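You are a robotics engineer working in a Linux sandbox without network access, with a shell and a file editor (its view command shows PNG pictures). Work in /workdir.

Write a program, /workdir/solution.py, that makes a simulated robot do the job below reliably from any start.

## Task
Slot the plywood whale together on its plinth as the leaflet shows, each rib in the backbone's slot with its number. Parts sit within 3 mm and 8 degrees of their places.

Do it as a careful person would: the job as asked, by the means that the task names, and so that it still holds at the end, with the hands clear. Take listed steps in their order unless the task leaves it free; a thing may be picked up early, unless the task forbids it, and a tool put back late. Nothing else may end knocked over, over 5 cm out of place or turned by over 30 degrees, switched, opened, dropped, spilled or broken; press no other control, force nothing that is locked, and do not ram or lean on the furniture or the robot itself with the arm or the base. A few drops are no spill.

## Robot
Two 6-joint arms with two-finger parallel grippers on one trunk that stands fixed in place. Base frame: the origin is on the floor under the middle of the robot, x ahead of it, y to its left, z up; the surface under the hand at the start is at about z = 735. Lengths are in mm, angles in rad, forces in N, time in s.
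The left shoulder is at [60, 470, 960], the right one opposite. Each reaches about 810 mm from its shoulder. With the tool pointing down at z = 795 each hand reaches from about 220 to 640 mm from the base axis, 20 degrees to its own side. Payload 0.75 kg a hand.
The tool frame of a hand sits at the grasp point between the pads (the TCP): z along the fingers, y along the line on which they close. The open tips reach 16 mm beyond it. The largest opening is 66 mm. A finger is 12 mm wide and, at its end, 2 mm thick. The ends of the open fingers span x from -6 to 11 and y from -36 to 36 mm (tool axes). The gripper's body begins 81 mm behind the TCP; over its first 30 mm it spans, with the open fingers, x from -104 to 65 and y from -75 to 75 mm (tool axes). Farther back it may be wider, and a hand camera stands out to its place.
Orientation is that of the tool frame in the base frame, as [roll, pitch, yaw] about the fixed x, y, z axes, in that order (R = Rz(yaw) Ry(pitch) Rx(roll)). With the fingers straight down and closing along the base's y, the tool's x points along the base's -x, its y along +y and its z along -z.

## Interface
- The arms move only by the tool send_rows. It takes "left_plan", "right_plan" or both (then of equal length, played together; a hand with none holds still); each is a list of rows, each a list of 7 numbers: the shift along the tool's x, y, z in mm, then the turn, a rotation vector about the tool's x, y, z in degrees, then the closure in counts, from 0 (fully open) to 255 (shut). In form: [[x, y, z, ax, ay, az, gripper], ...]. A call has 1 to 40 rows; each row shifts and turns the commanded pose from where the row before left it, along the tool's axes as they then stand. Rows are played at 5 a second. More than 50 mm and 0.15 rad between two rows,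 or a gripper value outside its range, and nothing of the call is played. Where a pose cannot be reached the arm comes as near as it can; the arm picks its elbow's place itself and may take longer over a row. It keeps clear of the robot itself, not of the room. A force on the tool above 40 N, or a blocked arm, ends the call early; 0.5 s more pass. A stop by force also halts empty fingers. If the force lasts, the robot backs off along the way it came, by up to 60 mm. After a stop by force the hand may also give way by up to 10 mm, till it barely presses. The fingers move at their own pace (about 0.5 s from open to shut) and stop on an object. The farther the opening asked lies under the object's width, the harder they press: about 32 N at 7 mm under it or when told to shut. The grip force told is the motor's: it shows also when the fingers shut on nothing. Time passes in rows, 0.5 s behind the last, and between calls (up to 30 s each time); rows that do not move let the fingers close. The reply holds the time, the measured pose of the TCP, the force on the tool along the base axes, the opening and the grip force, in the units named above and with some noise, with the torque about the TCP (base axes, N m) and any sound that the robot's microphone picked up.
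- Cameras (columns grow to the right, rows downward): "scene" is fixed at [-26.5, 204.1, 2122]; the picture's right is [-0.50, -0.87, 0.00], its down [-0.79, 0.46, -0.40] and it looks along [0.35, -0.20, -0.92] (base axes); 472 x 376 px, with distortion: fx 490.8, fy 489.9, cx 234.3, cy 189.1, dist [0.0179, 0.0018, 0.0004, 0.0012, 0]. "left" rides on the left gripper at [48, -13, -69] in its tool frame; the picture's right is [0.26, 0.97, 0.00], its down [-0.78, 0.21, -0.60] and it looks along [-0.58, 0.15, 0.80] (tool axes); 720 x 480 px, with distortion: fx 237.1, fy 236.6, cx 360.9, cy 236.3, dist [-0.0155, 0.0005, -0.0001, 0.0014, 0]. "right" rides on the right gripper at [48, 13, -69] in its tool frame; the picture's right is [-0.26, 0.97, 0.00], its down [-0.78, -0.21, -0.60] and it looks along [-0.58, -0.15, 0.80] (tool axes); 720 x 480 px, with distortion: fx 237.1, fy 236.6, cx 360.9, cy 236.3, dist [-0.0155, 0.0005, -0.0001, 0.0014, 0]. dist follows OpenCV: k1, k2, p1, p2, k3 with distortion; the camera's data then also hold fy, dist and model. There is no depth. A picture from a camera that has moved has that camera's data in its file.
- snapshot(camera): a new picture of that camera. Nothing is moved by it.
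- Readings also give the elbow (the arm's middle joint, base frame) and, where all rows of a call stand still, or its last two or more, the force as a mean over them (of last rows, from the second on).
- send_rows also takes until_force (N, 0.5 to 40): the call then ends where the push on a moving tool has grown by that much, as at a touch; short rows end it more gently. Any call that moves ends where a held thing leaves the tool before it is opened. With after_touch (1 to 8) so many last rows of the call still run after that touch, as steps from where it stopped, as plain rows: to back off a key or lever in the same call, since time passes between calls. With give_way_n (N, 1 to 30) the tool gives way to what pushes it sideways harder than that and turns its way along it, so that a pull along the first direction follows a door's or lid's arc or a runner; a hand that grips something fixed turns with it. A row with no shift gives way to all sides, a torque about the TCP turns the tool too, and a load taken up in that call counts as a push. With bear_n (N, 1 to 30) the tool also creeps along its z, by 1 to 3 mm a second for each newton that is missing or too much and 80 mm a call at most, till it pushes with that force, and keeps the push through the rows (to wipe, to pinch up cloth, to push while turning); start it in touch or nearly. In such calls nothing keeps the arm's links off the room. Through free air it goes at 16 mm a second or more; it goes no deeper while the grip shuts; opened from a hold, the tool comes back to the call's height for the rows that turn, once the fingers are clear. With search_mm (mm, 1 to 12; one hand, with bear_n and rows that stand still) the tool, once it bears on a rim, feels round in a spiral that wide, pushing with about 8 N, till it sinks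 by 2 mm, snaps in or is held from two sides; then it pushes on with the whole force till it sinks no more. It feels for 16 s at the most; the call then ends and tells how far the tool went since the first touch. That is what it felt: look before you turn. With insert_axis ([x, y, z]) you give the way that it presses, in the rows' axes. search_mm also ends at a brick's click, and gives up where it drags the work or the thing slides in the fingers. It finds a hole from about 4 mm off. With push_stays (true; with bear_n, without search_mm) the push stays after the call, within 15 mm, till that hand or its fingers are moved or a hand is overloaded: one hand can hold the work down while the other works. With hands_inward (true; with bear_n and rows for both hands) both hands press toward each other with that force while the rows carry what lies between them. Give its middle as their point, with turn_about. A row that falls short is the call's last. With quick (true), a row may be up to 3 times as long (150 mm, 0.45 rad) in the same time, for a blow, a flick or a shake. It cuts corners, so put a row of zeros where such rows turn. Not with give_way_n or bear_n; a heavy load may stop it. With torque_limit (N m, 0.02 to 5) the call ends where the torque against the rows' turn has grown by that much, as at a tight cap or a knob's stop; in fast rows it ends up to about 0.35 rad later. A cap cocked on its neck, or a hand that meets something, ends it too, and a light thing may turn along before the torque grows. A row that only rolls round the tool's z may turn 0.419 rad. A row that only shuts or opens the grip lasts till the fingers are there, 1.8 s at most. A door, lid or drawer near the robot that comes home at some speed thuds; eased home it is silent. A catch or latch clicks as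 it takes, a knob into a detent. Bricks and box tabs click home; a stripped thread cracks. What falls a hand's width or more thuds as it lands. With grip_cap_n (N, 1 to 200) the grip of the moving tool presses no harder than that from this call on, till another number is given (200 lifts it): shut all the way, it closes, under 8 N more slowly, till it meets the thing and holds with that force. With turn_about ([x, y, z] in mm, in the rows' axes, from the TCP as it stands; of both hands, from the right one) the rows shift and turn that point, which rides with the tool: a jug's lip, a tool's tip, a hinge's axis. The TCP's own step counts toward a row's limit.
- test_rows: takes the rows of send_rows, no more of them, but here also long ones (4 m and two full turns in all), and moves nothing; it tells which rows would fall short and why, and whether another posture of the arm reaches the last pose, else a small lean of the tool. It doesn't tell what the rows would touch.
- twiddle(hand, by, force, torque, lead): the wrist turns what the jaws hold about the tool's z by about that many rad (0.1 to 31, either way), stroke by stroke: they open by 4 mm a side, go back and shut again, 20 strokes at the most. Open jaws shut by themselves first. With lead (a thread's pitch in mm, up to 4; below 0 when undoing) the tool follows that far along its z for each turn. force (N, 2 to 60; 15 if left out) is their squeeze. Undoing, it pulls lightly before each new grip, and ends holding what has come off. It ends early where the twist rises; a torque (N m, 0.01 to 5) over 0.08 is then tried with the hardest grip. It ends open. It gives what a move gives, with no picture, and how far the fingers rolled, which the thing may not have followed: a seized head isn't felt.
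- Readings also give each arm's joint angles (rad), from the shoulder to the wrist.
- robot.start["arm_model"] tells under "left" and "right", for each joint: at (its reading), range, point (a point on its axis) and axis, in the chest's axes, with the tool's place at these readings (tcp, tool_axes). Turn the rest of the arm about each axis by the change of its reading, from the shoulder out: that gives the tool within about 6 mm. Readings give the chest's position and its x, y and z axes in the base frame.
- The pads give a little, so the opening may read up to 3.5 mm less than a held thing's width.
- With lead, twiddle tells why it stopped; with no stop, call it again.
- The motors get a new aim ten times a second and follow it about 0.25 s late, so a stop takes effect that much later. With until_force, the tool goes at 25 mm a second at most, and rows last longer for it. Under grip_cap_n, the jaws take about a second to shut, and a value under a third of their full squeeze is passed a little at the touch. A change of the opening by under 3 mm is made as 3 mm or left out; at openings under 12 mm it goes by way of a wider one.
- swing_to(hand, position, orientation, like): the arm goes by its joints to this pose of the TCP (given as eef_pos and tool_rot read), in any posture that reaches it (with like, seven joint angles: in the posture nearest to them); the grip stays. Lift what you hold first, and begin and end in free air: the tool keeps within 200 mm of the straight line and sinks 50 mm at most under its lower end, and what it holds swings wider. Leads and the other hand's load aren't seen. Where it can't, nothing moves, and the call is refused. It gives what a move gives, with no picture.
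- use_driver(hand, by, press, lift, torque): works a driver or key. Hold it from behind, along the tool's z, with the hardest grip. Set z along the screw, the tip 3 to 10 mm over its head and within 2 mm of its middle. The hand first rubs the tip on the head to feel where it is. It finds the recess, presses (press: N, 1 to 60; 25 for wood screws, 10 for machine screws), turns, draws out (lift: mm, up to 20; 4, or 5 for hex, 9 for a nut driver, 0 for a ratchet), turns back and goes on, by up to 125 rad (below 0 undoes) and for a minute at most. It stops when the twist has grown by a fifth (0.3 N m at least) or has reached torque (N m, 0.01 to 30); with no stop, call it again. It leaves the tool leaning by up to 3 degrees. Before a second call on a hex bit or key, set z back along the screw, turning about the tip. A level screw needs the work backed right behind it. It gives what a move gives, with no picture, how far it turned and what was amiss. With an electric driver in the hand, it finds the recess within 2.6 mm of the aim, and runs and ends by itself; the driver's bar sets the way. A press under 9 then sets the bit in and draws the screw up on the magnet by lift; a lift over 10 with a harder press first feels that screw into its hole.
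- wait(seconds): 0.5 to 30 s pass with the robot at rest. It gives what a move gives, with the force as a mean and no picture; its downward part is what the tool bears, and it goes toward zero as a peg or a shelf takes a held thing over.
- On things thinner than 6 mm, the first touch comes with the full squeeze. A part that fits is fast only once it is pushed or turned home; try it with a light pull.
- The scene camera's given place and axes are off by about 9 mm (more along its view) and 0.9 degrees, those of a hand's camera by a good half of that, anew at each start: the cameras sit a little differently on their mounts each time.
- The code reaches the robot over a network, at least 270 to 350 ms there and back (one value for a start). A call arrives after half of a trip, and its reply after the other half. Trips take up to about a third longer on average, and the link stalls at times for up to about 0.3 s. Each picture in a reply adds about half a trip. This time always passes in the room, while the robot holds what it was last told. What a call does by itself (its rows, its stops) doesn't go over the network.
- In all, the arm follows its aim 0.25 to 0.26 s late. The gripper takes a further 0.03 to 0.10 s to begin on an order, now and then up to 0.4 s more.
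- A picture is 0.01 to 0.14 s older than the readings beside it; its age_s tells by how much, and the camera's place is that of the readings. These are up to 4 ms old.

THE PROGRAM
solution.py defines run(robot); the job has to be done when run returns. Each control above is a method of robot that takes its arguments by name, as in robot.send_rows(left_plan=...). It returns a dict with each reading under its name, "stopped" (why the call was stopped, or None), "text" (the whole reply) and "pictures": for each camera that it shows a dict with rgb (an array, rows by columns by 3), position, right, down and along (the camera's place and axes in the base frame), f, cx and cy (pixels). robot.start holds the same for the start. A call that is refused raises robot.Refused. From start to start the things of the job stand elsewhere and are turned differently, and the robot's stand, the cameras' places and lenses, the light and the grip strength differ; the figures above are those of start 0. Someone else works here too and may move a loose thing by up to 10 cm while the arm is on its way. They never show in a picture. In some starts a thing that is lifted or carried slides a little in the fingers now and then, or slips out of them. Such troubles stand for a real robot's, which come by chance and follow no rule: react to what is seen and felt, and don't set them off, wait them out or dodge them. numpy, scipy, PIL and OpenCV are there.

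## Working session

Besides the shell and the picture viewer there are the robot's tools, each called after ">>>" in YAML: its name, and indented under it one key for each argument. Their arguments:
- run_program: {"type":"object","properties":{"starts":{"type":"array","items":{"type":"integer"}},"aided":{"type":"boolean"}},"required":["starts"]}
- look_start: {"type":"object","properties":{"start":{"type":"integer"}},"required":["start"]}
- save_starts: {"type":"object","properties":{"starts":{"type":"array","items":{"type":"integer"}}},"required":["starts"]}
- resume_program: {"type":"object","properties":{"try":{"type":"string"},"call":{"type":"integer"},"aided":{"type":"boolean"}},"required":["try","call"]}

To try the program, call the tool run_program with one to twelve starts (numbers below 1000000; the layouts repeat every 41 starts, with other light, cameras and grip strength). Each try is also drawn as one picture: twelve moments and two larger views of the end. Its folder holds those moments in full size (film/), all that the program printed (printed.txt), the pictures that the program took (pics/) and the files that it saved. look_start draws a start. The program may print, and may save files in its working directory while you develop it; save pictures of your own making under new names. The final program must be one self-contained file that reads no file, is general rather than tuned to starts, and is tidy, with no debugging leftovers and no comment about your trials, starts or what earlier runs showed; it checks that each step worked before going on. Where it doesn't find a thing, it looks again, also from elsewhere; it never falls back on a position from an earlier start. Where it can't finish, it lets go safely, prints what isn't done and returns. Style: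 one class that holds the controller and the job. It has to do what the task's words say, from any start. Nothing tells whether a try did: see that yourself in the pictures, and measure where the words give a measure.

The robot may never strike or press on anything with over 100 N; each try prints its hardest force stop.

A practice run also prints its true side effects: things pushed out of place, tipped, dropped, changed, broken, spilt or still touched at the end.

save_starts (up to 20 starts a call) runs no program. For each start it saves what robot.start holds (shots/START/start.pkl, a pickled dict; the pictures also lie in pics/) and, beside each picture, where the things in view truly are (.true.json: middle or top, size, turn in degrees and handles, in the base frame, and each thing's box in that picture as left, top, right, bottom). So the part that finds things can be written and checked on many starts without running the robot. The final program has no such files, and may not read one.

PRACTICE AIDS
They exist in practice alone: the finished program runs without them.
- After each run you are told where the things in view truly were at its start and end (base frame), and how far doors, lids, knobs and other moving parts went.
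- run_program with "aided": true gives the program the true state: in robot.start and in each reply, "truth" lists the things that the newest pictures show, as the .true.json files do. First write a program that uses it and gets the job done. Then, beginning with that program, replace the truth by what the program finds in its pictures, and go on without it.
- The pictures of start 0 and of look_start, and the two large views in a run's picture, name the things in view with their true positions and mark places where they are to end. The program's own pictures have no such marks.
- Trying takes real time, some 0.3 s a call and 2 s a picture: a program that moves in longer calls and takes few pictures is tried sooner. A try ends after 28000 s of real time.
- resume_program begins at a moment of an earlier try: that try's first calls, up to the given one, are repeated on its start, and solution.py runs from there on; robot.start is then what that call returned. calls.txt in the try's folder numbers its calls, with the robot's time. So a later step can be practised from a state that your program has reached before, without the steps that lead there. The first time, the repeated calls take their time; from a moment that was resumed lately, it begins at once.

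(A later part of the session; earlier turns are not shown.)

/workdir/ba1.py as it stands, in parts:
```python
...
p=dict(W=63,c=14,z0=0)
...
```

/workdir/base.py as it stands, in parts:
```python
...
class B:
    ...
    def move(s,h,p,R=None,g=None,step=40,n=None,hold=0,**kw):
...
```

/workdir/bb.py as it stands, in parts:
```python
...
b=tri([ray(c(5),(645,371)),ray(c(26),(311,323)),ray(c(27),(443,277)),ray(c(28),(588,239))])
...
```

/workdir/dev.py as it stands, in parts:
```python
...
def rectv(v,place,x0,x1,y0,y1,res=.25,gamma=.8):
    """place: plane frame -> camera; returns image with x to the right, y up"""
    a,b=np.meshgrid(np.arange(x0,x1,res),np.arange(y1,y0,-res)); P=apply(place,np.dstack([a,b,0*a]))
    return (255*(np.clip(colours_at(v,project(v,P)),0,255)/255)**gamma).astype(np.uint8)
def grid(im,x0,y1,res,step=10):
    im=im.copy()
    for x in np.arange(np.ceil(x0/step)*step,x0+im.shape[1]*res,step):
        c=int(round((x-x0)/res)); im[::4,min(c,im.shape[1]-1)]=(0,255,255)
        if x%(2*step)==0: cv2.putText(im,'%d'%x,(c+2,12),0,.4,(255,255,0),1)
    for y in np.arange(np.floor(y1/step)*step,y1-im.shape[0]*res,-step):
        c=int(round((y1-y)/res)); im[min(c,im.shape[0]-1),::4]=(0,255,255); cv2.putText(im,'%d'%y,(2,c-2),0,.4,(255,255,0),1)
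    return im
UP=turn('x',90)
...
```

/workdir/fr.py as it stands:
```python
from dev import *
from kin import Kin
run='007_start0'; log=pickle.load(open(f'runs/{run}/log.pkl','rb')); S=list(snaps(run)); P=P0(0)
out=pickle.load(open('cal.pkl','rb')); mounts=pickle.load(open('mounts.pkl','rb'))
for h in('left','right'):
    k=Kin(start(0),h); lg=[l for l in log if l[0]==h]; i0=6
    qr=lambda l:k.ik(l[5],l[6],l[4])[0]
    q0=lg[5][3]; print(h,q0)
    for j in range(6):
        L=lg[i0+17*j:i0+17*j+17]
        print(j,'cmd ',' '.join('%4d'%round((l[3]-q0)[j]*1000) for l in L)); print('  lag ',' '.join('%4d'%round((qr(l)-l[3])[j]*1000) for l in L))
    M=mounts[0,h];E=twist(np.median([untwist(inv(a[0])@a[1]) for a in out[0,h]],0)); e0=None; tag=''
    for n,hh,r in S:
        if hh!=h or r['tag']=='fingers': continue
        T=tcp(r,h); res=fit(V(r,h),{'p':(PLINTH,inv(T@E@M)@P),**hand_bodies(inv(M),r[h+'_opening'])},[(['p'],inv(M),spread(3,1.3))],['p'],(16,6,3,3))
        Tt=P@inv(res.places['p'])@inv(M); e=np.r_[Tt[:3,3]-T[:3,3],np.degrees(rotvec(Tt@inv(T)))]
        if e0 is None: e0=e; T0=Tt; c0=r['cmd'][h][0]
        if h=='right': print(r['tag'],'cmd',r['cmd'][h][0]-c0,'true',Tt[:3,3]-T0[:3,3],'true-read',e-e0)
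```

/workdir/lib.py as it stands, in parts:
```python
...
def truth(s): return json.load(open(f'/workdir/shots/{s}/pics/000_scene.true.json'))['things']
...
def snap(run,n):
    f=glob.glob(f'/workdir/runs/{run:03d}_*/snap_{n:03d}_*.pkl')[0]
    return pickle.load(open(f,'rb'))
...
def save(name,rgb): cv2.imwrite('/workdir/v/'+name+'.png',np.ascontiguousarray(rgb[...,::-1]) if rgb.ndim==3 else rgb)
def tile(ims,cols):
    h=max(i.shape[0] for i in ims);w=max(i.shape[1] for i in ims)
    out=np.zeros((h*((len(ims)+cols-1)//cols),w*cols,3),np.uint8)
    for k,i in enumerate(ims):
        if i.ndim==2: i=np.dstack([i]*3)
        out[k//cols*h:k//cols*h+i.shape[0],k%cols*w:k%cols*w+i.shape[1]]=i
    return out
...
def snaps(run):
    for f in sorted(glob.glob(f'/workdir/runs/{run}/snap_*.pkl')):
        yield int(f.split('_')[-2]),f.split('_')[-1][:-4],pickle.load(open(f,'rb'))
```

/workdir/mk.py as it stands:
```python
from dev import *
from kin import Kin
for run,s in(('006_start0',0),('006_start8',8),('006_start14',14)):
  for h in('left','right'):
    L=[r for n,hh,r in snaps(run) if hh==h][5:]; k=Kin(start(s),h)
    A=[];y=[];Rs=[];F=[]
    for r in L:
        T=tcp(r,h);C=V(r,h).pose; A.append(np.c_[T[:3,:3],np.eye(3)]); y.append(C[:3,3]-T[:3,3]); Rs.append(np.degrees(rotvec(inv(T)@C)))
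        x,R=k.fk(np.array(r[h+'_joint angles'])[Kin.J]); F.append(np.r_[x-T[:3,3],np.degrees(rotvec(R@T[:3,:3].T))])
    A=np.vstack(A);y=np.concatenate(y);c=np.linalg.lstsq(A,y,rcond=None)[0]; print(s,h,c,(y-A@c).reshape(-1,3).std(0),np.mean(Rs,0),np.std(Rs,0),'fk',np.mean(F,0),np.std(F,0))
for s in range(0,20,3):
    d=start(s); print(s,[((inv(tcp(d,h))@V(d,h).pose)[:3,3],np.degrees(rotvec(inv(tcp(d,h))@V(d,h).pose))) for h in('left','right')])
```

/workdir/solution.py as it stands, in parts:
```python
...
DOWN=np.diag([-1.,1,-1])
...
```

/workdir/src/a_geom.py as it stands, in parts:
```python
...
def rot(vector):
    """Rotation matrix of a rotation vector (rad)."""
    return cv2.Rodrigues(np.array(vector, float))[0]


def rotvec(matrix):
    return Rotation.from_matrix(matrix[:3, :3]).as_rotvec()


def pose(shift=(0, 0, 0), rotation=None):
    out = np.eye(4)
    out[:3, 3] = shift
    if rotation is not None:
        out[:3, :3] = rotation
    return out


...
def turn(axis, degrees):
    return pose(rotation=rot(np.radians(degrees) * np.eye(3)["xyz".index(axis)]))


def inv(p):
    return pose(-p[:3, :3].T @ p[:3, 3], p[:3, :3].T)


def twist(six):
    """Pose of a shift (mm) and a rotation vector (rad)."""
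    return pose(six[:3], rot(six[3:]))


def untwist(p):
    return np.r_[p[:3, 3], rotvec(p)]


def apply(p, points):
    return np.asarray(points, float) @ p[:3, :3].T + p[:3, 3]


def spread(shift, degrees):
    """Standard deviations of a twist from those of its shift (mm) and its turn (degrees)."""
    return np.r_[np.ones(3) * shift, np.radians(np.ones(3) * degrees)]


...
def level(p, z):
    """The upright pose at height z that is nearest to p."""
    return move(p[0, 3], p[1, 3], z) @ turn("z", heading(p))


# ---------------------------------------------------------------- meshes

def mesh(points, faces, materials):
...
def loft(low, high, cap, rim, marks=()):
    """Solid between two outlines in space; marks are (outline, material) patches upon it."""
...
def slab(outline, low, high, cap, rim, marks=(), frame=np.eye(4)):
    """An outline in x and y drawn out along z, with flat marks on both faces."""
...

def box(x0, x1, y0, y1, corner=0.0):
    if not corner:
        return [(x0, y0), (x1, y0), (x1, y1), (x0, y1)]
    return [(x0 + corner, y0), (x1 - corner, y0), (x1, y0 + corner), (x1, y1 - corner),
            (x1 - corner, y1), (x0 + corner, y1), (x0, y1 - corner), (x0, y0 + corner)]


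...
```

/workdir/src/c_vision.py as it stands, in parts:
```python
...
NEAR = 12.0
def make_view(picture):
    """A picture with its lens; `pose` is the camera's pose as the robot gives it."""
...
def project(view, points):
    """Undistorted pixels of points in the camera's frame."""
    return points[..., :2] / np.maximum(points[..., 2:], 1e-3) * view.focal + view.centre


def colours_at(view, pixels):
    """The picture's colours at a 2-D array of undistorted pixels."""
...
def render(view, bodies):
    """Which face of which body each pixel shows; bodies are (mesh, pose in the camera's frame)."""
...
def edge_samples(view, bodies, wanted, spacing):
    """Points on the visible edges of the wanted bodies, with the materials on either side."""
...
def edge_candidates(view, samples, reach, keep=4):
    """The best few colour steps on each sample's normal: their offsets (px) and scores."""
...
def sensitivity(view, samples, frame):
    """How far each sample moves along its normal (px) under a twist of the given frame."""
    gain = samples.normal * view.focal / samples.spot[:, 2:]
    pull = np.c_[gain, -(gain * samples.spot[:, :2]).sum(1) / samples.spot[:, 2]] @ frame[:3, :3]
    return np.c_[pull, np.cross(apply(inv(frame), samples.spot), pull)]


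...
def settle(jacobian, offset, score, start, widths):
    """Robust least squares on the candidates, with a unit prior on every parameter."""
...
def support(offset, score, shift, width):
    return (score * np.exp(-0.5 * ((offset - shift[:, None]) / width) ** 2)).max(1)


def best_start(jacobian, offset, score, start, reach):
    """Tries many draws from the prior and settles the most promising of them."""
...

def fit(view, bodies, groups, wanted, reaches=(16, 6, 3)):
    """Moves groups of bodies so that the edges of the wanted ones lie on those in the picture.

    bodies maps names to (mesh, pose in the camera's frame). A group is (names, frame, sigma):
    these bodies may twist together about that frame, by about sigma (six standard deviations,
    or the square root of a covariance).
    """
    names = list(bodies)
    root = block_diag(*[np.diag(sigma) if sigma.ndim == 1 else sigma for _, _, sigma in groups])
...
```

View /workdir/v/a.png

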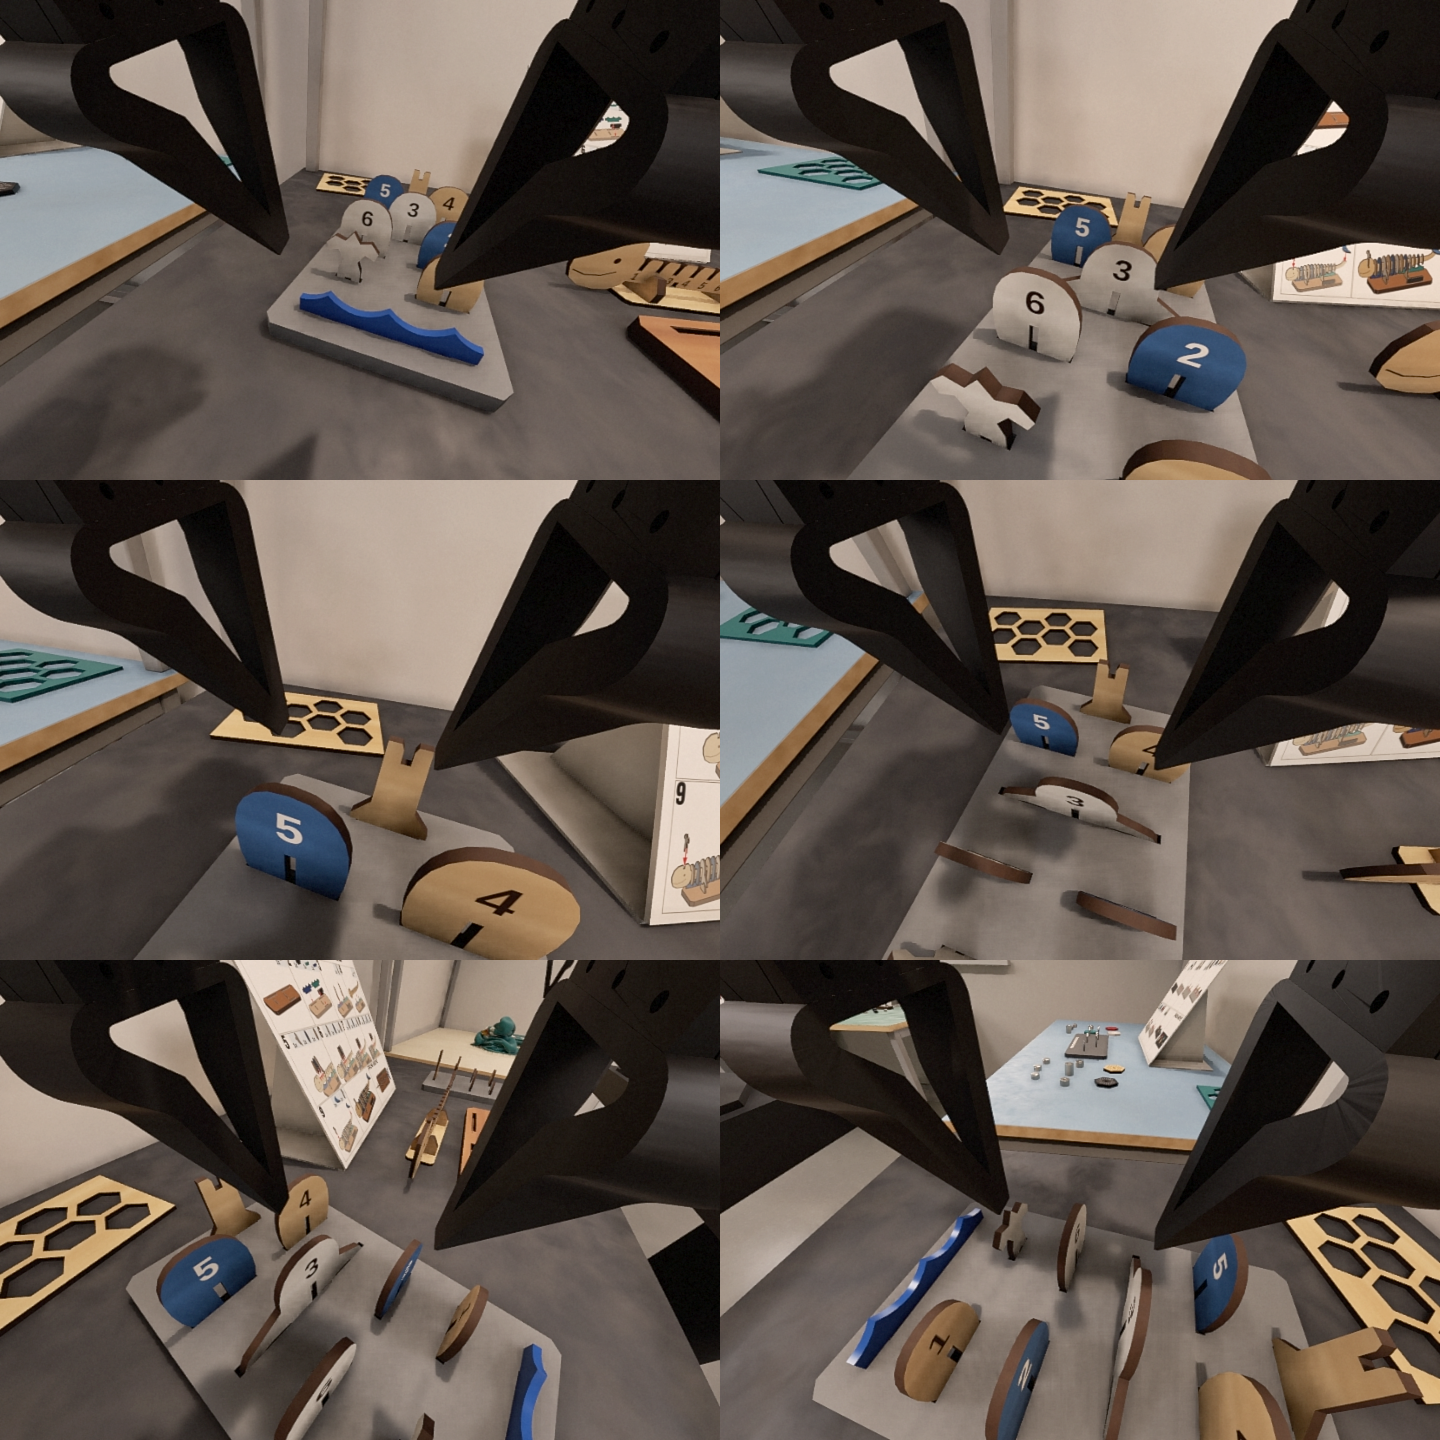

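```bash
cd /workdir; cat > t4.py <<'E'
from dev import *
cams=pickle.load(open('cams.pkl','rb'))
print([k[1] for k in cams if k[0]=='005_start0'])
T=truth(0)
for t in T: print(t['name'],t['centre'],t['size'],t['foot_top_z'])
w=[t for t in T if t['name']=='blue wave'][0]; l=T[1]
c=(np.array(w['centre'])+l['centre'])/2; R=move(c[0],c[1],735)@turn('z',w['yaw'])
ims=[]
for n,y in ((11,-135),(12,-81),(13,-27),(14,27),(14,81),(15,135)):
    cam=cams['005_start0',n]; im=rectv(cam.view,inv(cam.pose)@R@move(y=y-3)@UP,-100,100,-5,100,.28)
    ims.append(grid(im,-100,100,.28))
save('a',tile(ims,2))
E
python t4.py
```

```text
[0, 1, 2, 3, 4, 5, 6, 7, 21, 22, 23, 24, 25, 26, 27, 28]
slotted plinth [418.0, -26.0, 745.0] [330.0, 126.0, 20.0] [735.0, 755.0]
plywood leg [662.0, 349.0, 782.0] [56.0, 6.0, 86.0] [739.0, 825.0]
plywood leg [617.0, -382.0, 782.0] [56.0, 6.0, 86.0] [739.0, 825.0]
blue wave [396.0, 398.0, 757.0] [140.0, 6.0, 36.0] [739.0, 775.0]
teal wave [402.0, -397.0, 757.0] [140.0, 6.0, 36.0] [739.0, 775.0]
black name plate [348.0, -401.0, 756.0] [96.0, 6.0, 34.0] [739.0, 773.0]
beige rib [441.0, 343.0, 772.0] [52.0, 6.0, 67.0] [739.0, 806.0]
blue rib [494.0, 333.0, 776.0] [58.0, 6.0, 74.0] [739.0, 813.0]
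white flipper rib [556.0, 369.0, 779.0] [138.0, 6.0, 80.0] [739.0, 819.0]
beige rib [600.0, 314.0, 780.0] [64.0, 6.0, 83.0] [739.0, 822.0]
blue rib [617.0, 404.0, 779.0] [62.0, 6.0, 81.0] [739.0, 820.0]
white rib [511.0, 424.0, 778.0] [59.0, 6.0, 77.0] [739.0, 816.0]
beige rib [566.0, -432.0, 775.0] [55.0, 6.0, 73.0] [739.0, 812.0]
blue rib [560.0, -340.0, 772.0] [50.0, 6.0, 67.0] [739.0, 806.0]
white rib [506.0, -344.0, 769.0] [45.0, 6.0, 60.0] [739.0, 799.0]
beige rib [459.0, -439.0, 766.0] [40.0, 6.0, 54.0] [739.0, 793.0]Traceback (most recent call last):
  File "/workdir/t4.py", line 10, in <module>
    cam=cams['005_start0',n]; im=rectv(cam.view,inv(cam.pose)@R@move(y=y-3)@UP,-100,100,-5,100,.28)
        ~~~~^^^^^^^^^^^^^^^^
KeyError: ('005_start0', 11)
```

```bash
cd /workdir; mkdir -p old; cp -r src old/src1; cp dev.py old/dev1.py; mv ba1.py bb.py cal*.py fing.py fr.py mk.py t?.py old/
python - <<'E'
s=open('src/a_geom.py').read()
s=s.replace('''def apply(p, points):''','''def adjoint(p):
    """Turns a twist in the axes of p into the same twist in the axes that p is given in."""
    out = np.zeros((6, 6))
    out[:3, :3] = out[3:, 3:] = p[:3, :3]
    out[:3, 3:] = np.cross(p[:3, 3], p[:3, :3].T).T
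    return out


def between(a, b, share):
    return pose(a[:3, 3] + share * (b[:3, 3] - a[:3, 3]), a[:3, :3] @ rot(share * rotvec(inv(a) @ b)))


def apply(p, points):''')
s=s.replace('''# ---------------------------------------------------------------- meshes
''','''DOWN = turn("y", 180)


def facing(target, distance, yaw=0.0, pitch=0.0, roll=0.0):
    """Tool pose that points at the target from a distance: straight down unless pitched or rolled."""
    return move(*target) @ turn("z", yaw) @ turn("y", -pitch) @ turn("x", roll) @ DOWN @ move(z=-distance)


# ---------------------------------------------------------------- arm kinematics

def arm_geometry(model, chest):
    """Link lengths of an arm: waist, shoulder, elbow and a wrist whose three axes meet."""
    shoulder, elbow, wrist, tcp = apply(chest, [*np.array(model["point"])[[1, 3, 5]], model["tcp"]])
    upper = np.linalg.norm(elbow - shoulder)
    return Record(shoulder=shoulder, upper=upper, fore=np.linalg.norm(wrist - elbow),
                  hand=np.linalg.norm(tcp - wrist), limits=np.delete(model["range"], 2, 0),
                  crook=np.arccos((elbow - shoulder)[2] / upper) - model["at"][1])


def joint_frames(arm, joints):
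    """The frame behind each joint, and last the tool's."""
    waist, shoulder, elbow, roll, pitch, spin = np.degrees(joints)
    crook = np.degrees(arm.crook)
    frames = [move(*arm.shoulder) @ turn("z", -waist)]
    for link in (turn("y", shoulder + crook), move(z=arm.upper) @ turn("y", elbow - crook),
                 move(z=arm.fore) @ turn("z", -roll), turn("y", pitch), turn("z", -spin), move(z=arm.hand)):
        frames.append(frames[-1] @ link)
    return frames


def tool_at(arm, joints):
    return joint_frames(arm, joints)[-1]


def wrist_offset(arm, tool):
    return tool[:3, 3] - arm.hand * tool[:3, 2] - arm.shoulder


def joints_for(arm, tool):
    """Joint angles for a tool pose; the arm stretches toward one that is too far."""
    x, y, z = offset = wrist_offset(arm, tool)
    far = np.linalg.norm(offset)
    bend = np.arccos(np.clip((far ** 2 - arm.upper ** 2 - arm.fore ** 2) / (2 * arm.upper * arm.fore), -1, 1))
    waist = -np.arctan2(y, x)
    slope = np.arctan2(np.hypot(x, y), z) - np.arctan2(arm.fore * np.sin(bend), arm.upper + arm.fore * np.cos(bend))
    wrist = rot((0, -slope - bend, 0)) @ rot((0, 0, waist)) @ tool[:3, :3]
    return np.array([waist, slope - arm.crook, bend + arm.crook, -np.arctan2(wrist[1, 2], wrist[0, 2]),
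                     np.arccos(np.clip(wrist[2, 2], -1, 1)), -np.arctan2(wrist[2, 1], -wrist[2, 0])])


def reach_margin(arm, tool):
    """How far (mm, or hundredths of a radian) a tool pose lies inside what the arm does well."""
    joints = joints_for(arm, tool)
    room = np.minimum(joints - arm.limits[:, 0], arm.limits[:, 1] - joints)
    far = np.linalg.norm(wrist_offset(arm, tool))
    return min(arm.upper + arm.fore - 4 - far, far - 230, 100 * (room.min() - 0.06), 100 * (joints[4] - 0.3))


def error_basis(arm, tool):
    """The twist of the tool per unit of each of the arm's errors: tool, stand, joint zeros, joint sag."""
    frames = joint_frames(arm, joints_for(arm, tool))
    axes = np.array([adjoint(inv(frames[-1]) @ frame)[:, axis] for frame, axis in zip(frames, (5, 4, 4, 5, 4, 5))]).T
    weight = np.r_[tool[2, :3], np.cross((0, 0, -100), tool[2, :3])]
    return np.hstack([np.eye(6), adjoint(inv(tool) @ move(*arm.shoulder)), axes, axes * (weight @ axes) / 400])


ARM_ERRORS = np.r_[spread(4, 3), spread(2, 0.3), np.full(6, 0.015), np.full(6, 0.012)]


# ---------------------------------------------------------------- meshes
''')
s=s.replace('''def box(x0''','''def joined(*shapes):
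    starts = np.cumsum([0] + [len(shape.points) for shape in shapes])
    return mesh(np.vstack([shape.points for shape in shapes]),
                [face + start for shape, start in zip(shapes, starts) for face in shape.faces],
                np.concatenate([shape.materials for shape in shapes]))


def box(x0''')
open('src/a_geom.py','w').write(s)
s=open('src/c_vision.py').read()
s=s[:s.index('def fit(view')]
s+='''def refine(view, bodies, wanted, slopes, state, reach):
    """One round of laying the wanted bodies' edges on the picture's, looking `reach` px to each side.

    slopes[k] tells how body k twists with each of the unknowns, which now stand at `state`.
    """
    samples = edge_samples(view, bodies, wanted, 4 if reach < 8 else 6)
    samples.state, samples.info, samples.hit = state, np.eye(len(state)), np.zeros(0, bool)
    if not len(samples.spot):
        return samples
    offset, score = edge_candidates(view, samples, reach)
    jacobian = np.zeros((len(score), len(state)))
    for k in wanted:
        jacobian[samples.body == k] = sensitivity(view, samples, bodies[k][1])[samples.body == k] @ slopes[k]
    if reach >= 8:
        samples.state = best_start(jacobian, offset, score, state, reach)
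    else:
        widths = (2.5, 2, 1.5, 1.2, 1, 1, 0.8, 0.8) if reach > 3 else (1.2, 1, 0.8, 0.7, 0.6, 0.6)
        samples.state, samples.info = settle(jacobian, offset, score, state, widths)
    samples.shift = jacobian @ (samples.state - state)
    samples.hit = support(offset, score, samples.shift, 1.0) > 0.12
    return samples


def flattened(view, plane, half, cell):
    """The picture as it lies on a plane (given in the camera's frame), and where the plane is in it."""
    x, y = np.meshgrid(*[np.arange(-n, n + 1) * cell for n in half])
    points = apply(plane, np.dstack([x, y, 0 * x]))
    pixels = project(view, points)
    return colours_at(view, pixels), (points[..., 2] > NEAR) & (pixels > 0).all(2) & (pixels < view.size - 1).all(2)


def template(palette, eye, bodies, plane, half, cell):
    """How bodies on the table would look from the eye, flattened on a plane (all in the base frame)."""
    along = plane[:3, 3] - eye
    distance = np.linalg.norm(along)
    aim = pose(eye, Rotation.align_vectors([along], [(0, 0, 1)])[0].as_matrix())
    size = int(2.6 * np.hypot(*half))
    view = Record(size=np.array([size, size]), focal=np.full(2, distance / cell), centre=np.full(2, size / 2),
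                  dist=np.zeros(5))
    drawn = render(view, [(shape, inv(aim) @ place) for shape, place in bodies])
    materials = np.where(drawn.materials == UNKNOWN, TABLE, drawn.materials)[drawn.face_at]
    view.rgb = cv2.GaussianBlur(palette[materials].astype("f4"), (0, 0), 0.9)
    return flattened(view, inv(aim) @ plane, half, cell)[0]


def best_match(view, eye, bodies, middle, span, angles, cell):
    """Slides and turns the bodies over the table about `middle`; gives the best likeness and move."""
    points = np.vstack([apply(inv(middle) @ place, shape.points) for shape, place in bodies])
    half = ((abs(points[:, :2]).max(0) + 12) / cell).astype(int)
    model = np.sqrt(template(view.palette, eye[:3, 3], bodies, middle, half, cell))
    slide = int(span / cell)
    best = (-1.0, np.eye(4))
    for angle in angles:
        plane = middle @ turn("z", angle)
        picture, inside = flattened(view, inv(eye) @ plane, half + slide, cell)
        picture[~inside] = view.palette[TABLE]
        scores = cv2.matchTemplate(np.sqrt(picture) + grain(picture.shape), model, cv2.TM_CCOEFF_NORMED)
        _, score, _, at = cv2.minMaxLoc(scores)
        if score > best[0]:
            best = (score, plane @ move(*(np.array(at) - slide) * cell) @ inv(middle))
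    return best


def grain(shape):
    """A little noise, so that a blank stretch of table is like nothing."""
    return np.random.default_rng(0).normal(0, 0.35, shape).astype("f4")
'''
open('src/c_vision.py','w').write(s)
E
cat > src/d_core.py <<'E'


# ---------------------------------------------------------------- the controller and the job

HANDS = ("left", "right")
SIDE = {"left": 1, "right": -1}
OTHER = {"left": "right", "right": "left"}
GRIP_COUNTS = ((0, 8.0, 18.9, 34.9, 49.9, 65.9), (255, 225, 180, 120, 60, 0))
JOINT_SLACK = np.array([0.010, 0.0, 0.016, 0.018, 0.018, 0.014])


class Trouble(Exception):
    """A step did not work out."""


class WhaleBuilder:
    """Keeps one estimate of where the hands, the cameras and all the things truly are, and builds by it.

    Each of them is a node with a place in its parent's frame. All their errors share one
    covariance, and every picture narrows it.
    """

    def __init__(self, robot):
        self.robot = robot
        self.nodes, self.arms, self.covariance = {}, {}, np.zeros((0, 0))
        start = robot.start
        chest = pose(start["chest position"], np.transpose(start["chest axes"]))
        for hand in HANDS:
            reading = self.reading_in(start, hand)
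            arm = self.arms[hand] = arm_geometry(start["arm_model"][hand], chest)
            arm.command, arm.reading, arm.lag, arm.grip = reading, reading, np.zeros(6), 0
            self.add_node(hand, None, reading, ARM_ERRORS)
            self.add_node(hand + " camera", hand, inv(reading) @ make_view(start["pictures"][hand]).pose,
                          spread((4, 4, 6), 0.5))
        self.add_node("scene camera", None, make_view(start["pictures"]["scene"]).pose, spread((9, 9, 15), 0.9))
        self.take_readings(start)

    # ------------------------------------------------------------ where things are

    def add_node(self, name, parent, place, sigma, shape=None):
        first = len(self.covariance)
        self.covariance = block_diag(self.covariance, np.diag(sigma ** 2))
        self.nodes[name] = Record(parent=parent, place=place, shape=shape, basis=np.eye(6),
                                  errors=np.zeros(len(sigma)), span=slice(first, first + len(sigma)))

    def where(self, name):
        node = self.nodes[name]
        return self.where(node.parent) @ node.place if node.parent else node.place

    def slopes(self, name):
        """How a node twists, in the base frame, with each of the errors."""
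        node = self.nodes[name]
        slopes = self.slopes(node.parent) if node.parent else np.zeros((6, len(self.covariance)))
        slopes[:, node.span] += adjoint(self.where(name)) @ node.basis
        return slopes

    def family(self, name):
        """A node and all that rides on it."""
        return [name] + [member for child, node in self.nodes.items() if node.parent == name
                         for member in self.family(child)]

    def correct(self, errors):
        for node in self.nodes.values():
            node.errors = node.errors + errors[node.span]
            node.place = node.place @ twist(node.basis @ errors[node.span])

    def loosen(self, name, sigma):
        """Allows that a node has moved by about sigma."""
        first = self.nodes[name].span.start
        self.covariance[first:first + 6, first:first + 6] += np.diag(sigma ** 2)

    def attach(self, name, parent, place, sigma):
        node = self.nodes[name]
        node.parent, node.place = parent, place
        self.covariance[node.span] = self.covariance[:, node.span] = 0
        self.loosen(name, sigma)

    def remember(self):
        return self.covariance.copy(), {name: Record(**vars(node)) for name, node in self.nodes.items()}

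    def recall(self, memory):
        self.covariance = memory[0].copy()
        self.nodes = {name: Record(**vars(node)) for name, node in memory[1].items()}

    @staticmethod
    def reading_in(reply, hand):
        return pose(reply[hand + "_eef_pos"], Rotation.from_euler("xyz", reply[hand + "_tool_rot"]).as_matrix())

    def take_readings(self, reply):
        for hand, arm in self.arms.items():
            reading, node = self.reading_in(reply, hand), self.nodes[hand]
            gone = untwist(inv(arm.reading) @ reading)
            way = min(np.linalg.norm(gone * (1, 1, 1, 200, 200, 200)) / 150, 1)
            self.loosen(hand, spread(0.5, 0.2) * np.sqrt(way))
            arm.reading, arm.opening = reading, reply[hand + "_opening"]
            node.basis = error_basis(arm, reading)
            node.place = reading @ twist(node.basis @ node.errors)

    def reading_for(self, hand, tool):
        """What the arm reads when its tool is truly at this pose."""
        reading = tool
        for _ in range(3):
            reading = tool @ inv(twist(error_basis(self.arms[hand], reading) @ self.nodes[hand].errors))
        return reading

    # ------------------------------------------------------------ looking

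    def picture(self, camera):
        view = make_view(self.robot.snapshot(camera=camera)["pictures"][camera])
        view.eye, view.palette = camera + " camera", PALETTE
        return view

    def bodies(self, wanted=()):
        """All that has a shape, as (name of its node, mesh, pose)."""
        bodies = [(name, node.shape, self.where(name)) for name, node in self.nodes.items() if node.shape]
        for hand, arm in self.arms.items():
            bodies += [(hand, shape, self.where(hand) @ place) for shape, place in hand_shapes(arm.opening, hand in wanted)]
        return bodies

    def register(self, view, wanted, reaches=(6, 3)):
        """Corrects the estimate by the edges of the wanted things; tells how many of each one's were met."""
        def relative(name, place):
            return adjoint(inv(place)) @ (self.slopes(name) - self.slopes(view.eye))

        scale = np.array([1, 1, 1, 60, 60, 60])[:, None]
        seen = np.vstack([scale * relative(name, self.where(name)) for name in wanted])
        variances, directions = np.linalg.eigh(seen @ self.covariance @ seen.T)
        free = variances > 0.02 ** 2
        gain = self.covariance @ seen.T @ directions[:, free] / np.sqrt(variances[free])
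        state = np.zeros(free.sum())
        for reach in reaches:
            bodies, eye = self.bodies(wanted), inv(self.where(view.eye))
            chosen = [k for k, body in enumerate(bodies) if body[0] in wanted]
            samples = refine(view, [(shape, eye @ place) for _, shape, place in bodies], chosen,
                             {k: relative(bodies[k][0], bodies[k][2]) @ gain for k in chosen}, state, reach)
            self.correct(gain @ (samples.state - state))
            state = samples.state
        self.covariance -= gain @ (np.eye(len(state)) - np.linalg.inv(samples.info)) @ gain.T
        samples.names = np.array([body[0] for body in bodies])[samples.body]
        return samples

    def search(self, view, name, span, angles):
        """Finds a thing on the table within span of its estimate, by how it looks from above."""
        eye, start, score = self.where(view.eye), self.where(name), 0
        bodies = [(self.nodes[member].shape, self.where(member)) for member in self.family(name)]
        points = np.vstack([apply(inv(level(start, 0)) @ place, shape.points) for shape, place in bodies])
        middle = level(start, 0) @ move(*(points[:, :2].min(0) + points[:, :2].max(0)) / 2, np.median(points[:, 2]))
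        cell = max(1.5, np.linalg.norm(middle[:3, 3] - eye[:3, 3]) / view.focal[0])
        shift = np.eye(4)
        for span, angles in ((span, angles), (15, np.arange(-6, 6.1, 1.5))):
            score, step = best_match(view, eye, [(shape, shift @ place) for shape, place in bodies],
                                     shift @ middle, span, angles, cell)
            shift = step @ shift
        return score, shift @ start

    def observe(self, name, eye, place, sigma):
        """Takes in that a thing looks to lie at this place on the table from this camera."""
        rows = [0, 1, 5]
        for _ in range(2):
            now = self.where(name)
            seen = (adjoint(inv(now)) @ (self.slopes(name) - self.slopes(eye)))[rows]
            gain = self.covariance @ seen.T @ np.linalg.inv(seen @ self.covariance @ seen.T + np.diag(sigma[rows] ** 2))
            relative = inv(self.where(eye)) @ place
            self.correct(gain @ untwist(inv(now) @ place)[rows])
            place = self.where(eye) @ relative
        self.covariance -= gain @ seen @ self.covariance

    # ------------------------------------------------------------ moving

    def play(self, hand, commands, opening=None, pace=30.0, still=1, **options):
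        """Sends the commanded pose through these poses, by at most `pace` mm a row."""
        arm, rows, poses = self.arms[hand], [], []
        if opening is not None:
            arm.grip = int(round(np.interp(opening, *GRIP_COUNTS)))
        last = arm.command
        for goal in commands:
            step = untwist(inv(last) @ goal)
            count = int(np.ceil(max(np.linalg.norm(step[:3]) / pace, np.linalg.norm(step[3:]) / min(0.13, pace / 100))))
            poses += [between(last, goal, (k + 1) / count) for k in range(count)]
            last = goal
        poses += [last] * still
        for first in range(0, len(poses), 40):
            rows = []
            for goal in poses[first:first + 40]:
                step = untwist(inv(arm.command) @ goal)
                rows.append([*step[:3].tolist(), *np.degrees(step[3:]).tolist(), arm.grip])
                arm.command = goal
            reply = self.robot.send_rows(**{hand + "_plan": rows}, **options)
            self.take_readings(reply)
            if reply["stopped"]:
                break
        return reply

    def command_for(self, hand, tool, lag=0.0):
        arm = self.arms[hand]
        return tool_at(arm, joints_for(arm, self.reading_for(hand, tool)) - lag)

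    def margin(self, hand, tool):
        return reach_margin(self.arms[hand], self.reading_for(hand, tool))

    def swing(self, hand, tool, opening=None):
        """Goes to a pose through free air, all joints turning evenly."""
        arm = self.arms[hand]
        start, goal = joints_for(arm, arm.command), joints_for(arm, self.reading_for(hand, tool))
        count = int(abs(goal - start).max() / 0.1) + 1
        return self.play(hand, [tool_at(arm, joints) for joints in np.linspace(start, goal, count + 1)[1:]], opening, 45)

    def calibrate_fingers(self, hand):
        """Finds how the camera sits by the fingers' outline against the room."""
        for opening, reaches in ((66, (30, 10, 6, 3, 3)), (19, (6, 3, 3))):
            self.swing(hand, facing((520, SIDE[hand] * 330, 1120), 0, pitch=50), opening)
            self.play(hand, [], still=3)
            self.register(self.picture(hand), [hand], reaches)
E
cat > src/b_model.py <<'E'


# ---------------------------------------------------------------- the kit

UNKNOWN, HIDDEN, BLACK, PLY, BURNT, BLUE, WHITE, CHERRY, GREY, SEA, TEAL, SKY, PINE, TABLE, INK = range(15)
PALETTE = np.array([(90, 90, 90), (12, 12, 12), (14, 13, 12), (160, 125, 78), (66, 42, 32), (42, 72, 118),
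                    (160, 155, 148), (176, 119, 78), (112, 110, 106), (40, 66, 150), (30, 125, 120),
                    (100, 145, 195), (215, 185, 125), (66, 60, 56), (36, 21, 13)], float)
TABLE_TOP = 735.0
UPRIGHT = turn("x", 90)


def mouth(x, y, length, width):
    return box(x - length / 2, x + length / 2, y - width / 2, y + width / 2), INK


PLINTH = slab(box(-165, 165, -63, 63, 14), 0, 20, CHERRY, BURNT,
              [mouth(-78, 46.9, 102.5, 8.55), mouth(78, 46.9, 102.5, 8.55), mouth(-88, 0, 8.6, 46.5),
               mouth(32, 0, 8.6, 46.5), mouth(60, -50, 72.5, 8.6)])


def finger(side, material):
    tip = [(-2.46, 0.05, 16.5), (7.46, 0, 16), (7.46, 1.8, 16), (-2.46, 1.8, 16.5)]
    root = [(-23.1, 5.75, -40), (18.35, 6.2, -40), (18.35, 26.95, -40), (-23.1, 26.95, -40)]
    return loft(*[(np.array(ring) * (1, side, 1))[::side] for ring in (root, tip)], material, material)


def knuckle(side):
    front = [(-20, 3, -22), (16, 3, -22), (16, 27, -22), (-20, 27, -22)]
    back = [(-32, 2, -72), (31, 2, -72), (31, 62, -72), (-32, 62, -72)]
    return loft(*[(np.array(ring) * (1, side, 1))[::side] for ring in (back, front)], HIDDEN, HIDDEN)


JAWS = {(side, shown): joined(finger(side, BLACK if shown else HIDDEN), knuckle(side))
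        for side in (1, -1) for shown in (False, True)}


def hand_shapes(opening, shown):
    return [(JAWS[side, shown], move(y=side * opening / 2)) for side in (1, -1)]
E
cat > src/x_log.py <<'E'


import pickle, os
np.set_printoptions(precision=2, suppress=True, linewidth=200)
def say(*a): print(*a, file=open('log.txt', 'a'))
def deg(p): t = untwist(p); return np.r_[t[:3], np.degrees(t[3:])]
class Dev(WhaleBuilder):
    n = 0
    def picture(self, camera, tag=''):
        v = super().picture(camera); v.n = self.n; self.n += 1; v.tag = tag; self.last_view = v
        self.dump(v); return v
    def dump(self, v):
        d = dict(vars(v)); d['rgb'] = cv2.imencode('.png', v.rgb.astype('u1'))[1]
        d['where'] = {n: self.where(n) for n in self.nodes}; d['opening'] = {h: a.opening for h, a in self.arms.items()}
        pickle.dump(d, open(f'view_{v.n:03d}.pkl', 'wb'))
    def register(self, view, wanted, reaches=(6, 3)):
        before = {n: inv(self.where(view.eye)) @ self.where(n) for n in wanted}
        s = super().register(view, wanted, reaches)
        say('  reg', view.n, view.eye, ' '.join(f'{n}:{s.hit[s.names == n].sum()}/{(s.names == n).sum()}' for n in wanted if (s.names == n).any()),
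            'moved', deg(inv(before[wanted[0]]) @ inv(self.where(view.eye)) @ self.where(wanted[0])))
        self.dump(view); return s
    def play(self, hand, commands, *a, **k):
        r = super().play(hand, commands, *a, **k); arm = self.arms[hand]
        say(hand[0], 't', r['t'], 'at', np.round(self.where(hand)[:3, 3], 1), 'lag', np.round(1000 * (joints_for(arm, arm.reading) - joints_for(arm, arm.command))).astype(int),
            'F', r[hand + '_wrist_force'], 'op', arm.opening, r['stopped'] or '', r['text'][:150] if 'short' in r['text'] or 'thud' in r['text'] else '')
        return r
E
cat > build.sh <<'E'
#!/bin/bash
cd /workdir; cat src/[a-w]_*.py > solution.py; for f in "$@"; do cat $f >> solution.py; done; python -c "import ast;ast.parse(open('solution.py').read())"
E
chmod +x build.sh
cat > dev.py <<'E'
import sys
from lib import *
exec(''.join(open(f).read() for f in sorted(glob.glob('/workdir/src/[a-w]_*.py'))))
np.set_printoptions(precision=2,suppress=True,linewidth=170)
_o=open('/workdir/old/dev1.py').read(); exec(_o[_o.index('def V('):_o.index('def calib_mount')].replace("getattr(s,'support',np.ones(len(P)))","getattr(s,'support',getattr(s,'hit',np.ones(len(P))))")); exec(_o[_o.index('def shape_ba'):])
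def rundir(run): return glob.glob(f'/workdir/runs/{run:03d}_*' if isinstance(run,int) else f'/workdir/runs/{run}')[0]
def LV(run,n):
    v=Record(**pickle.load(open(f'{rundir(run)}/view_{n:03d}.pkl','rb'))); v.rgb=cv2.imdecode(v.rgb,1).astype('f4'); v.palette=PALETTE; v.cam=v.where[v.eye]; return v
def show(v,gamma=.8,flip=True):
    im=(255*(v.rgb/255)**gamma).astype('u1'); im=np.ascontiguousarray(im[::-1,::-1] if flip and 'scene' not in v.eye else im); cv2.putText(im,str(v.n),(6,22),0,.7,(0,255,0),2); return im
def deg(p): t = untwist(p); return np.r_[t[:3], np.degrees(t[3:])]
E
cat > t.py <<'E'
from dev import *
for s in (0,5):
  st=start(s); b=WhaleBuilder(Record(start=st))
  for h in HANDS:
    a=b.arms[h]; print(a.upper,a.fore,a.hand,a.crook,a.shoulder); q=np.delete(st[h+'_joint angles'],2)
    print(joints_for(a,a.reading)*1000-q*1000, deg(inv(tool_at(a,q))@a.reading), deg(inv(tool_at(a,joints_for(a,a.reading)))@a.reading))
  print(st['pictures']['scene']['position'])
print([np.round(start(s)['pictures']['scene']['position']).tolist() for s in range(20)])
E
python t.py
```

```text
305.840039890136 300.0041833041666 199.8304531346512 0.19593424840393237 [ 60.1 470.1 959.9]
[-0.67 -0.57 -0.6  -0.93  1.73 -0.41] [-0.38  0.43 -0.47 -0.05 -0.03 -0.01] [ 0. -0. -0.  0. -0.  0.]
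305.8707897135653 300.0146829740172 199.7245603324738 0.19603434551358728 [  60.1 -469.9  959.9]
[-398.58   -0.16    1.69    4.84   -0.12 -391.66] [  1.09 145.43   1.09   0.58   0.07  -0.46] [-0.  0. -0. -0. -0. -0.]
[ -26.5  204.1 2122. ]
305.84749467667706 299.9819327892932 199.73209556803826 0.1958038971537368 [ 60.  470.  959.9]
[ 0.41 -0.33  1.58  0.27 -3.79  1.76] [-0.05 -0.51  0.31  0.13 -0.07 -0.08] [-0. -0.  0.  0. -0. -0.]
305.85828417749286 299.9837828950092 199.72829043478046 0.19611053149057883 [  60.  -470.   959.9]
[-998.85   -0.81   -0.14    0.89   -0.05 -992.18] [  1.15 354.89   2.61   0.97  -0.08  -0.37] [ 0.  0.  0. -0. -0. -0.]
[  23.2  997.6 2211.6]
[[-26.0, 204.0, 2122.0], [206.0, 236.0, 1814.0], [-82.0, 204.0, 2218.0], [122.0, -122.0, 2053.0], [346.0, 349.0, 1779.0], [23.0, 998.0, 2212.0], [66.0, 183.0, 1772.0], [338.0, -191.0, 1861.0], [49.0, -23.0, 1865.0], [239.0, 245.0, 1833.0], [100.0, 61.0, 1776.0], [38.0, -178.0, 2109.0], [304.0, 320.0, 1898.0], [-30.0, -94.0, 2108.0], [128.0, -12.0, 1834.0], [162.0, 913.0, 1916.0], [176.0, 13.0, 1843.0], [304.0, -100.0, 1814.0], [231.0, 131.0, 1805.0], [247.0, -188.0, 1835.0]]
```

```bash
cd /workdir; cat > ex_a.py <<'E'

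def run(robot):
    b = Dev(robot); T = robot.start['truth']
    b.add_node('plinth', None, move(460, 20, TABLE_TOP) @ turn('z', -90), spread((100, 100, .01), (.001, .001, 15)), PLINTH)
    for h in HANDS:
        b.calibrate_fingers(h); say(h, deg(b.nodes[h + ' camera'].place))
        b.swing(h, facing((300, SIDE[h] * 620, 1000), 0), 66)
    v = b.picture('scene'); sc, pl = b.search(v, 'plinth', 220, np.arange(-25, 26, 5)); say('search', sc, deg(pl), T[0])
    b.observe('plinth', v.eye, pl, spread(4, 2)); say(deg(b.where('plinth')))
    def view(h, target, d, yaw=0, pitch=0, roll=0, wanted=None, first=False):
        tool = facing(target, d, yaw, pitch, roll)
        if b.margin(h, tool) < 0: say('SKIP', target, yaw, pitch, roll, b.margin(h, tool)); return
        b.swing(h, tool); b.play(h, [], still=1); v = b.picture(h)
        say('creep', deg(inv(b.arms[h].reading) @ v.pose))
        if first:
            sc, pl = b.search(v, 'plinth', 60, np.arange(-12, 13, 4)); say('search', sc, deg(pl)); b.observe('plinth', v.eye, pl, spread(4, 2))
        if wanted: b.register(v, wanted, (16, 6, 3))
    for h in HANDS:
        s = SIDE[h]; c = apply(b.where('plinth'), (-s * 40, 0, 20)); W = ['plinth']
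        b.swing(h, facing((330, s * 400, 980), 0))
        view(h, c, 170, -s * 30, 20, 0, W, True)
        for a in ((0, 0, 0), (-s * 90, 0, 0), (-s * 90, 40, 0), (0, 35, 0), (s * 60, -20, 0), (-s * 150, 0, 0), (-s * 45, 0, s * 25)):
            view(h, c, 120, *a, W)
        r = [np.array(t['centre']) for t in T if 'wave' in t['name'] and t['centre'][1] * s > 0][0]
        l = [np.array(t['centre']) for t in T if 'leg' in t['name'] and t['centre'][1] * s > 0][0]
        yaw = np.degrees(np.arctan2(*(l - r)[1::-1]))
        for k in (-1, 0, 1, 2, 3, 4, 5):
            p = r + (l - r) * k / 5; p[2] = 775
            view(h, p, 85, yaw, 38)
        for k in (0.5, 2.5, 4.5):
            p = r + (l - r) * k / 5; p[2] = 775
            for a in ((yaw + 180, 15), (yaw + 90, 20), (yaw - 90, 20), (yaw, 5)): view(h, p, 110, *a)
        b.swing(h, facing((330, s * 400, 980), 0))
        P = b.where('plinth')
        if s > 0:
            for u in (-230, -120): 
                for a in ((0, 50), (-40, 45), (-90, 10)): view(h, apply(P, (u, 120, 50)), 90, *a, 0, W)
        else:
            for u in (30, 200):
                for a in ((0, 50), (40, 45), (90, 10)): view(h, apply(P, (u, 120, 55)), 80, *a, 0, W)
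            for a in ((0, 0), (90, 0), (90, 45), (45, 45), (150, 30), (20, 25)): view(h, apply(P, (50, -128, 25)), 60, *a, 0, W)
        b.swing(h, facing((330, s * 400, 980), 0))
    b.swing('left', facing((380, 0, 1000), 0, -90, 45))
    for d, y, p in ((160, 90, 70), (160, 45, 70), (160, 120, 60)): view('right', (380, 50, 1060), d + 30, y, p)
    b.swing('left', facing((380, 0, 1000), 0, 0, 0), 10)
    for d, y, p in ((160, 90, 70), (160, 45, 70)): view('right', (380, 0, 1090), d + 60, y, p)
    b.swing('right', facing((330, -400, 980), 0))
    goal = facing((400, 200, 900), 0, 20, 10)
    r = robot.swing_to(hand='left', position=goal[:3, 3].tolist(), orientation=Rotation.from_matrix(goal[:3, :3]).as_euler('xyz').tolist())
    say(deg(inv(goal) @ b.reading_in(r, 'left')), r['text'])
    r = robot.send_rows(left_plan=[[0, 0, 0, 0, 0, 0, 0]] * 3); say(deg(inv(goal) @ b.reading_in(r, 'left')))
    for h in HANDS: say(b.nodes[h].errors)
E
./build.sh src/x_log.py ex_a.py
```

```text
(no output)
```

>>> run_program:
  starts: [2]
  aided: true

```text
start 2: the program ran to its end; ended at 401 s after 172 calls; force stops 5, the hardest at 101 N; side effects: none; picture: runs/008_start2/film.png
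truly, at the start (base frame, mm): slotted plinth middle [452.0, -46.0, 745.0], turned -92.0 degrees; plywood leg middle [558.0, 333.0, 782.0], turned -105.0 degrees; plywood leg middle [584.0, -384.0, 782.0], turned -77.0 degrees; blue wave middle [297.0, 404.0, 757.0], turned -105.0 degrees; teal wave middle [374.0, -431.0, 757.0], turned -77.0 degrees; black name plate middle [321.0, -443.0, 756.0], turned -77.0 degrees; beige rib middle [337.0, 345.0, 772.0], turned -105.0 degrees; blue rib middle [389.0, 331.0, 776.0], turned -105.0 degrees; white flipper rib middle [454.0, 361.0, 779.0], turned -105.0 degrees; beige rib middle [494.0, 302.0, 780.0], turned -105.0 degrees; blue rib middle [518.0, 391.0, 779.0], turned -105.0 degrees; white rib middle [414.0, 420.0, 778.0], turned -105.0 degrees; beige rib middle [542.0, -441.0, 775.0], turned -77.0 degrees; blue rib middle [522.0, -351.0, 772.0], turned -77.0 degrees; white rib middle [469.0, -363.0, 769.0], turned -77.0 degrees; beige rib middle [436.0, -464.0, 766.0], turned -77.0 degrees
truly, at the end (base frame, mm): slotted plinth middle [452.0, -46.0, 745.0], turned -92.0 degrees; plywood leg middle [558.0, 333.0, 782.0], turned -105.0 degrees; plywood leg middle [584.0, -384.0, 782.0], turned -77.0 degrees; blue wave middle [297.0, 404.0, 757.0], turned -105.0 degrees; teal wave middle [374.0, -431.0, 757.0], turned -77.0 degrees; black name plate middle [321.0, -443.0, 756.0], turned -77.0 degrees; beige rib middle [337.0, 345.0, 772.0], turned -105.0 degrees; blue rib middle [389.0, 331.0, 776.0], turned -105.0 degrees; white flipper rib middle [454.0, 361.0, 779.0], turned -105.0 degrees; beige rib middle [494.0, 302.0, 780.0], turned -105.0 degrees; blue rib middle [518.0, 391.0, 779.0], turned -105.0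 degrees; white rib middle [414.0, 420.0, 778.0], turned -105.0 degrees; beige rib middle [542.0, -441.0, 775.0], turned -77.0 degrees; blue rib middle [522.0, -351.0, 772.0], turned -77.0 degrees; white rib middle [469.0, -363.0, 769.0], turned -77.0 degrees; beige rib middle [436.0, -464.0, 766.0], turned -77.0 degrees
```

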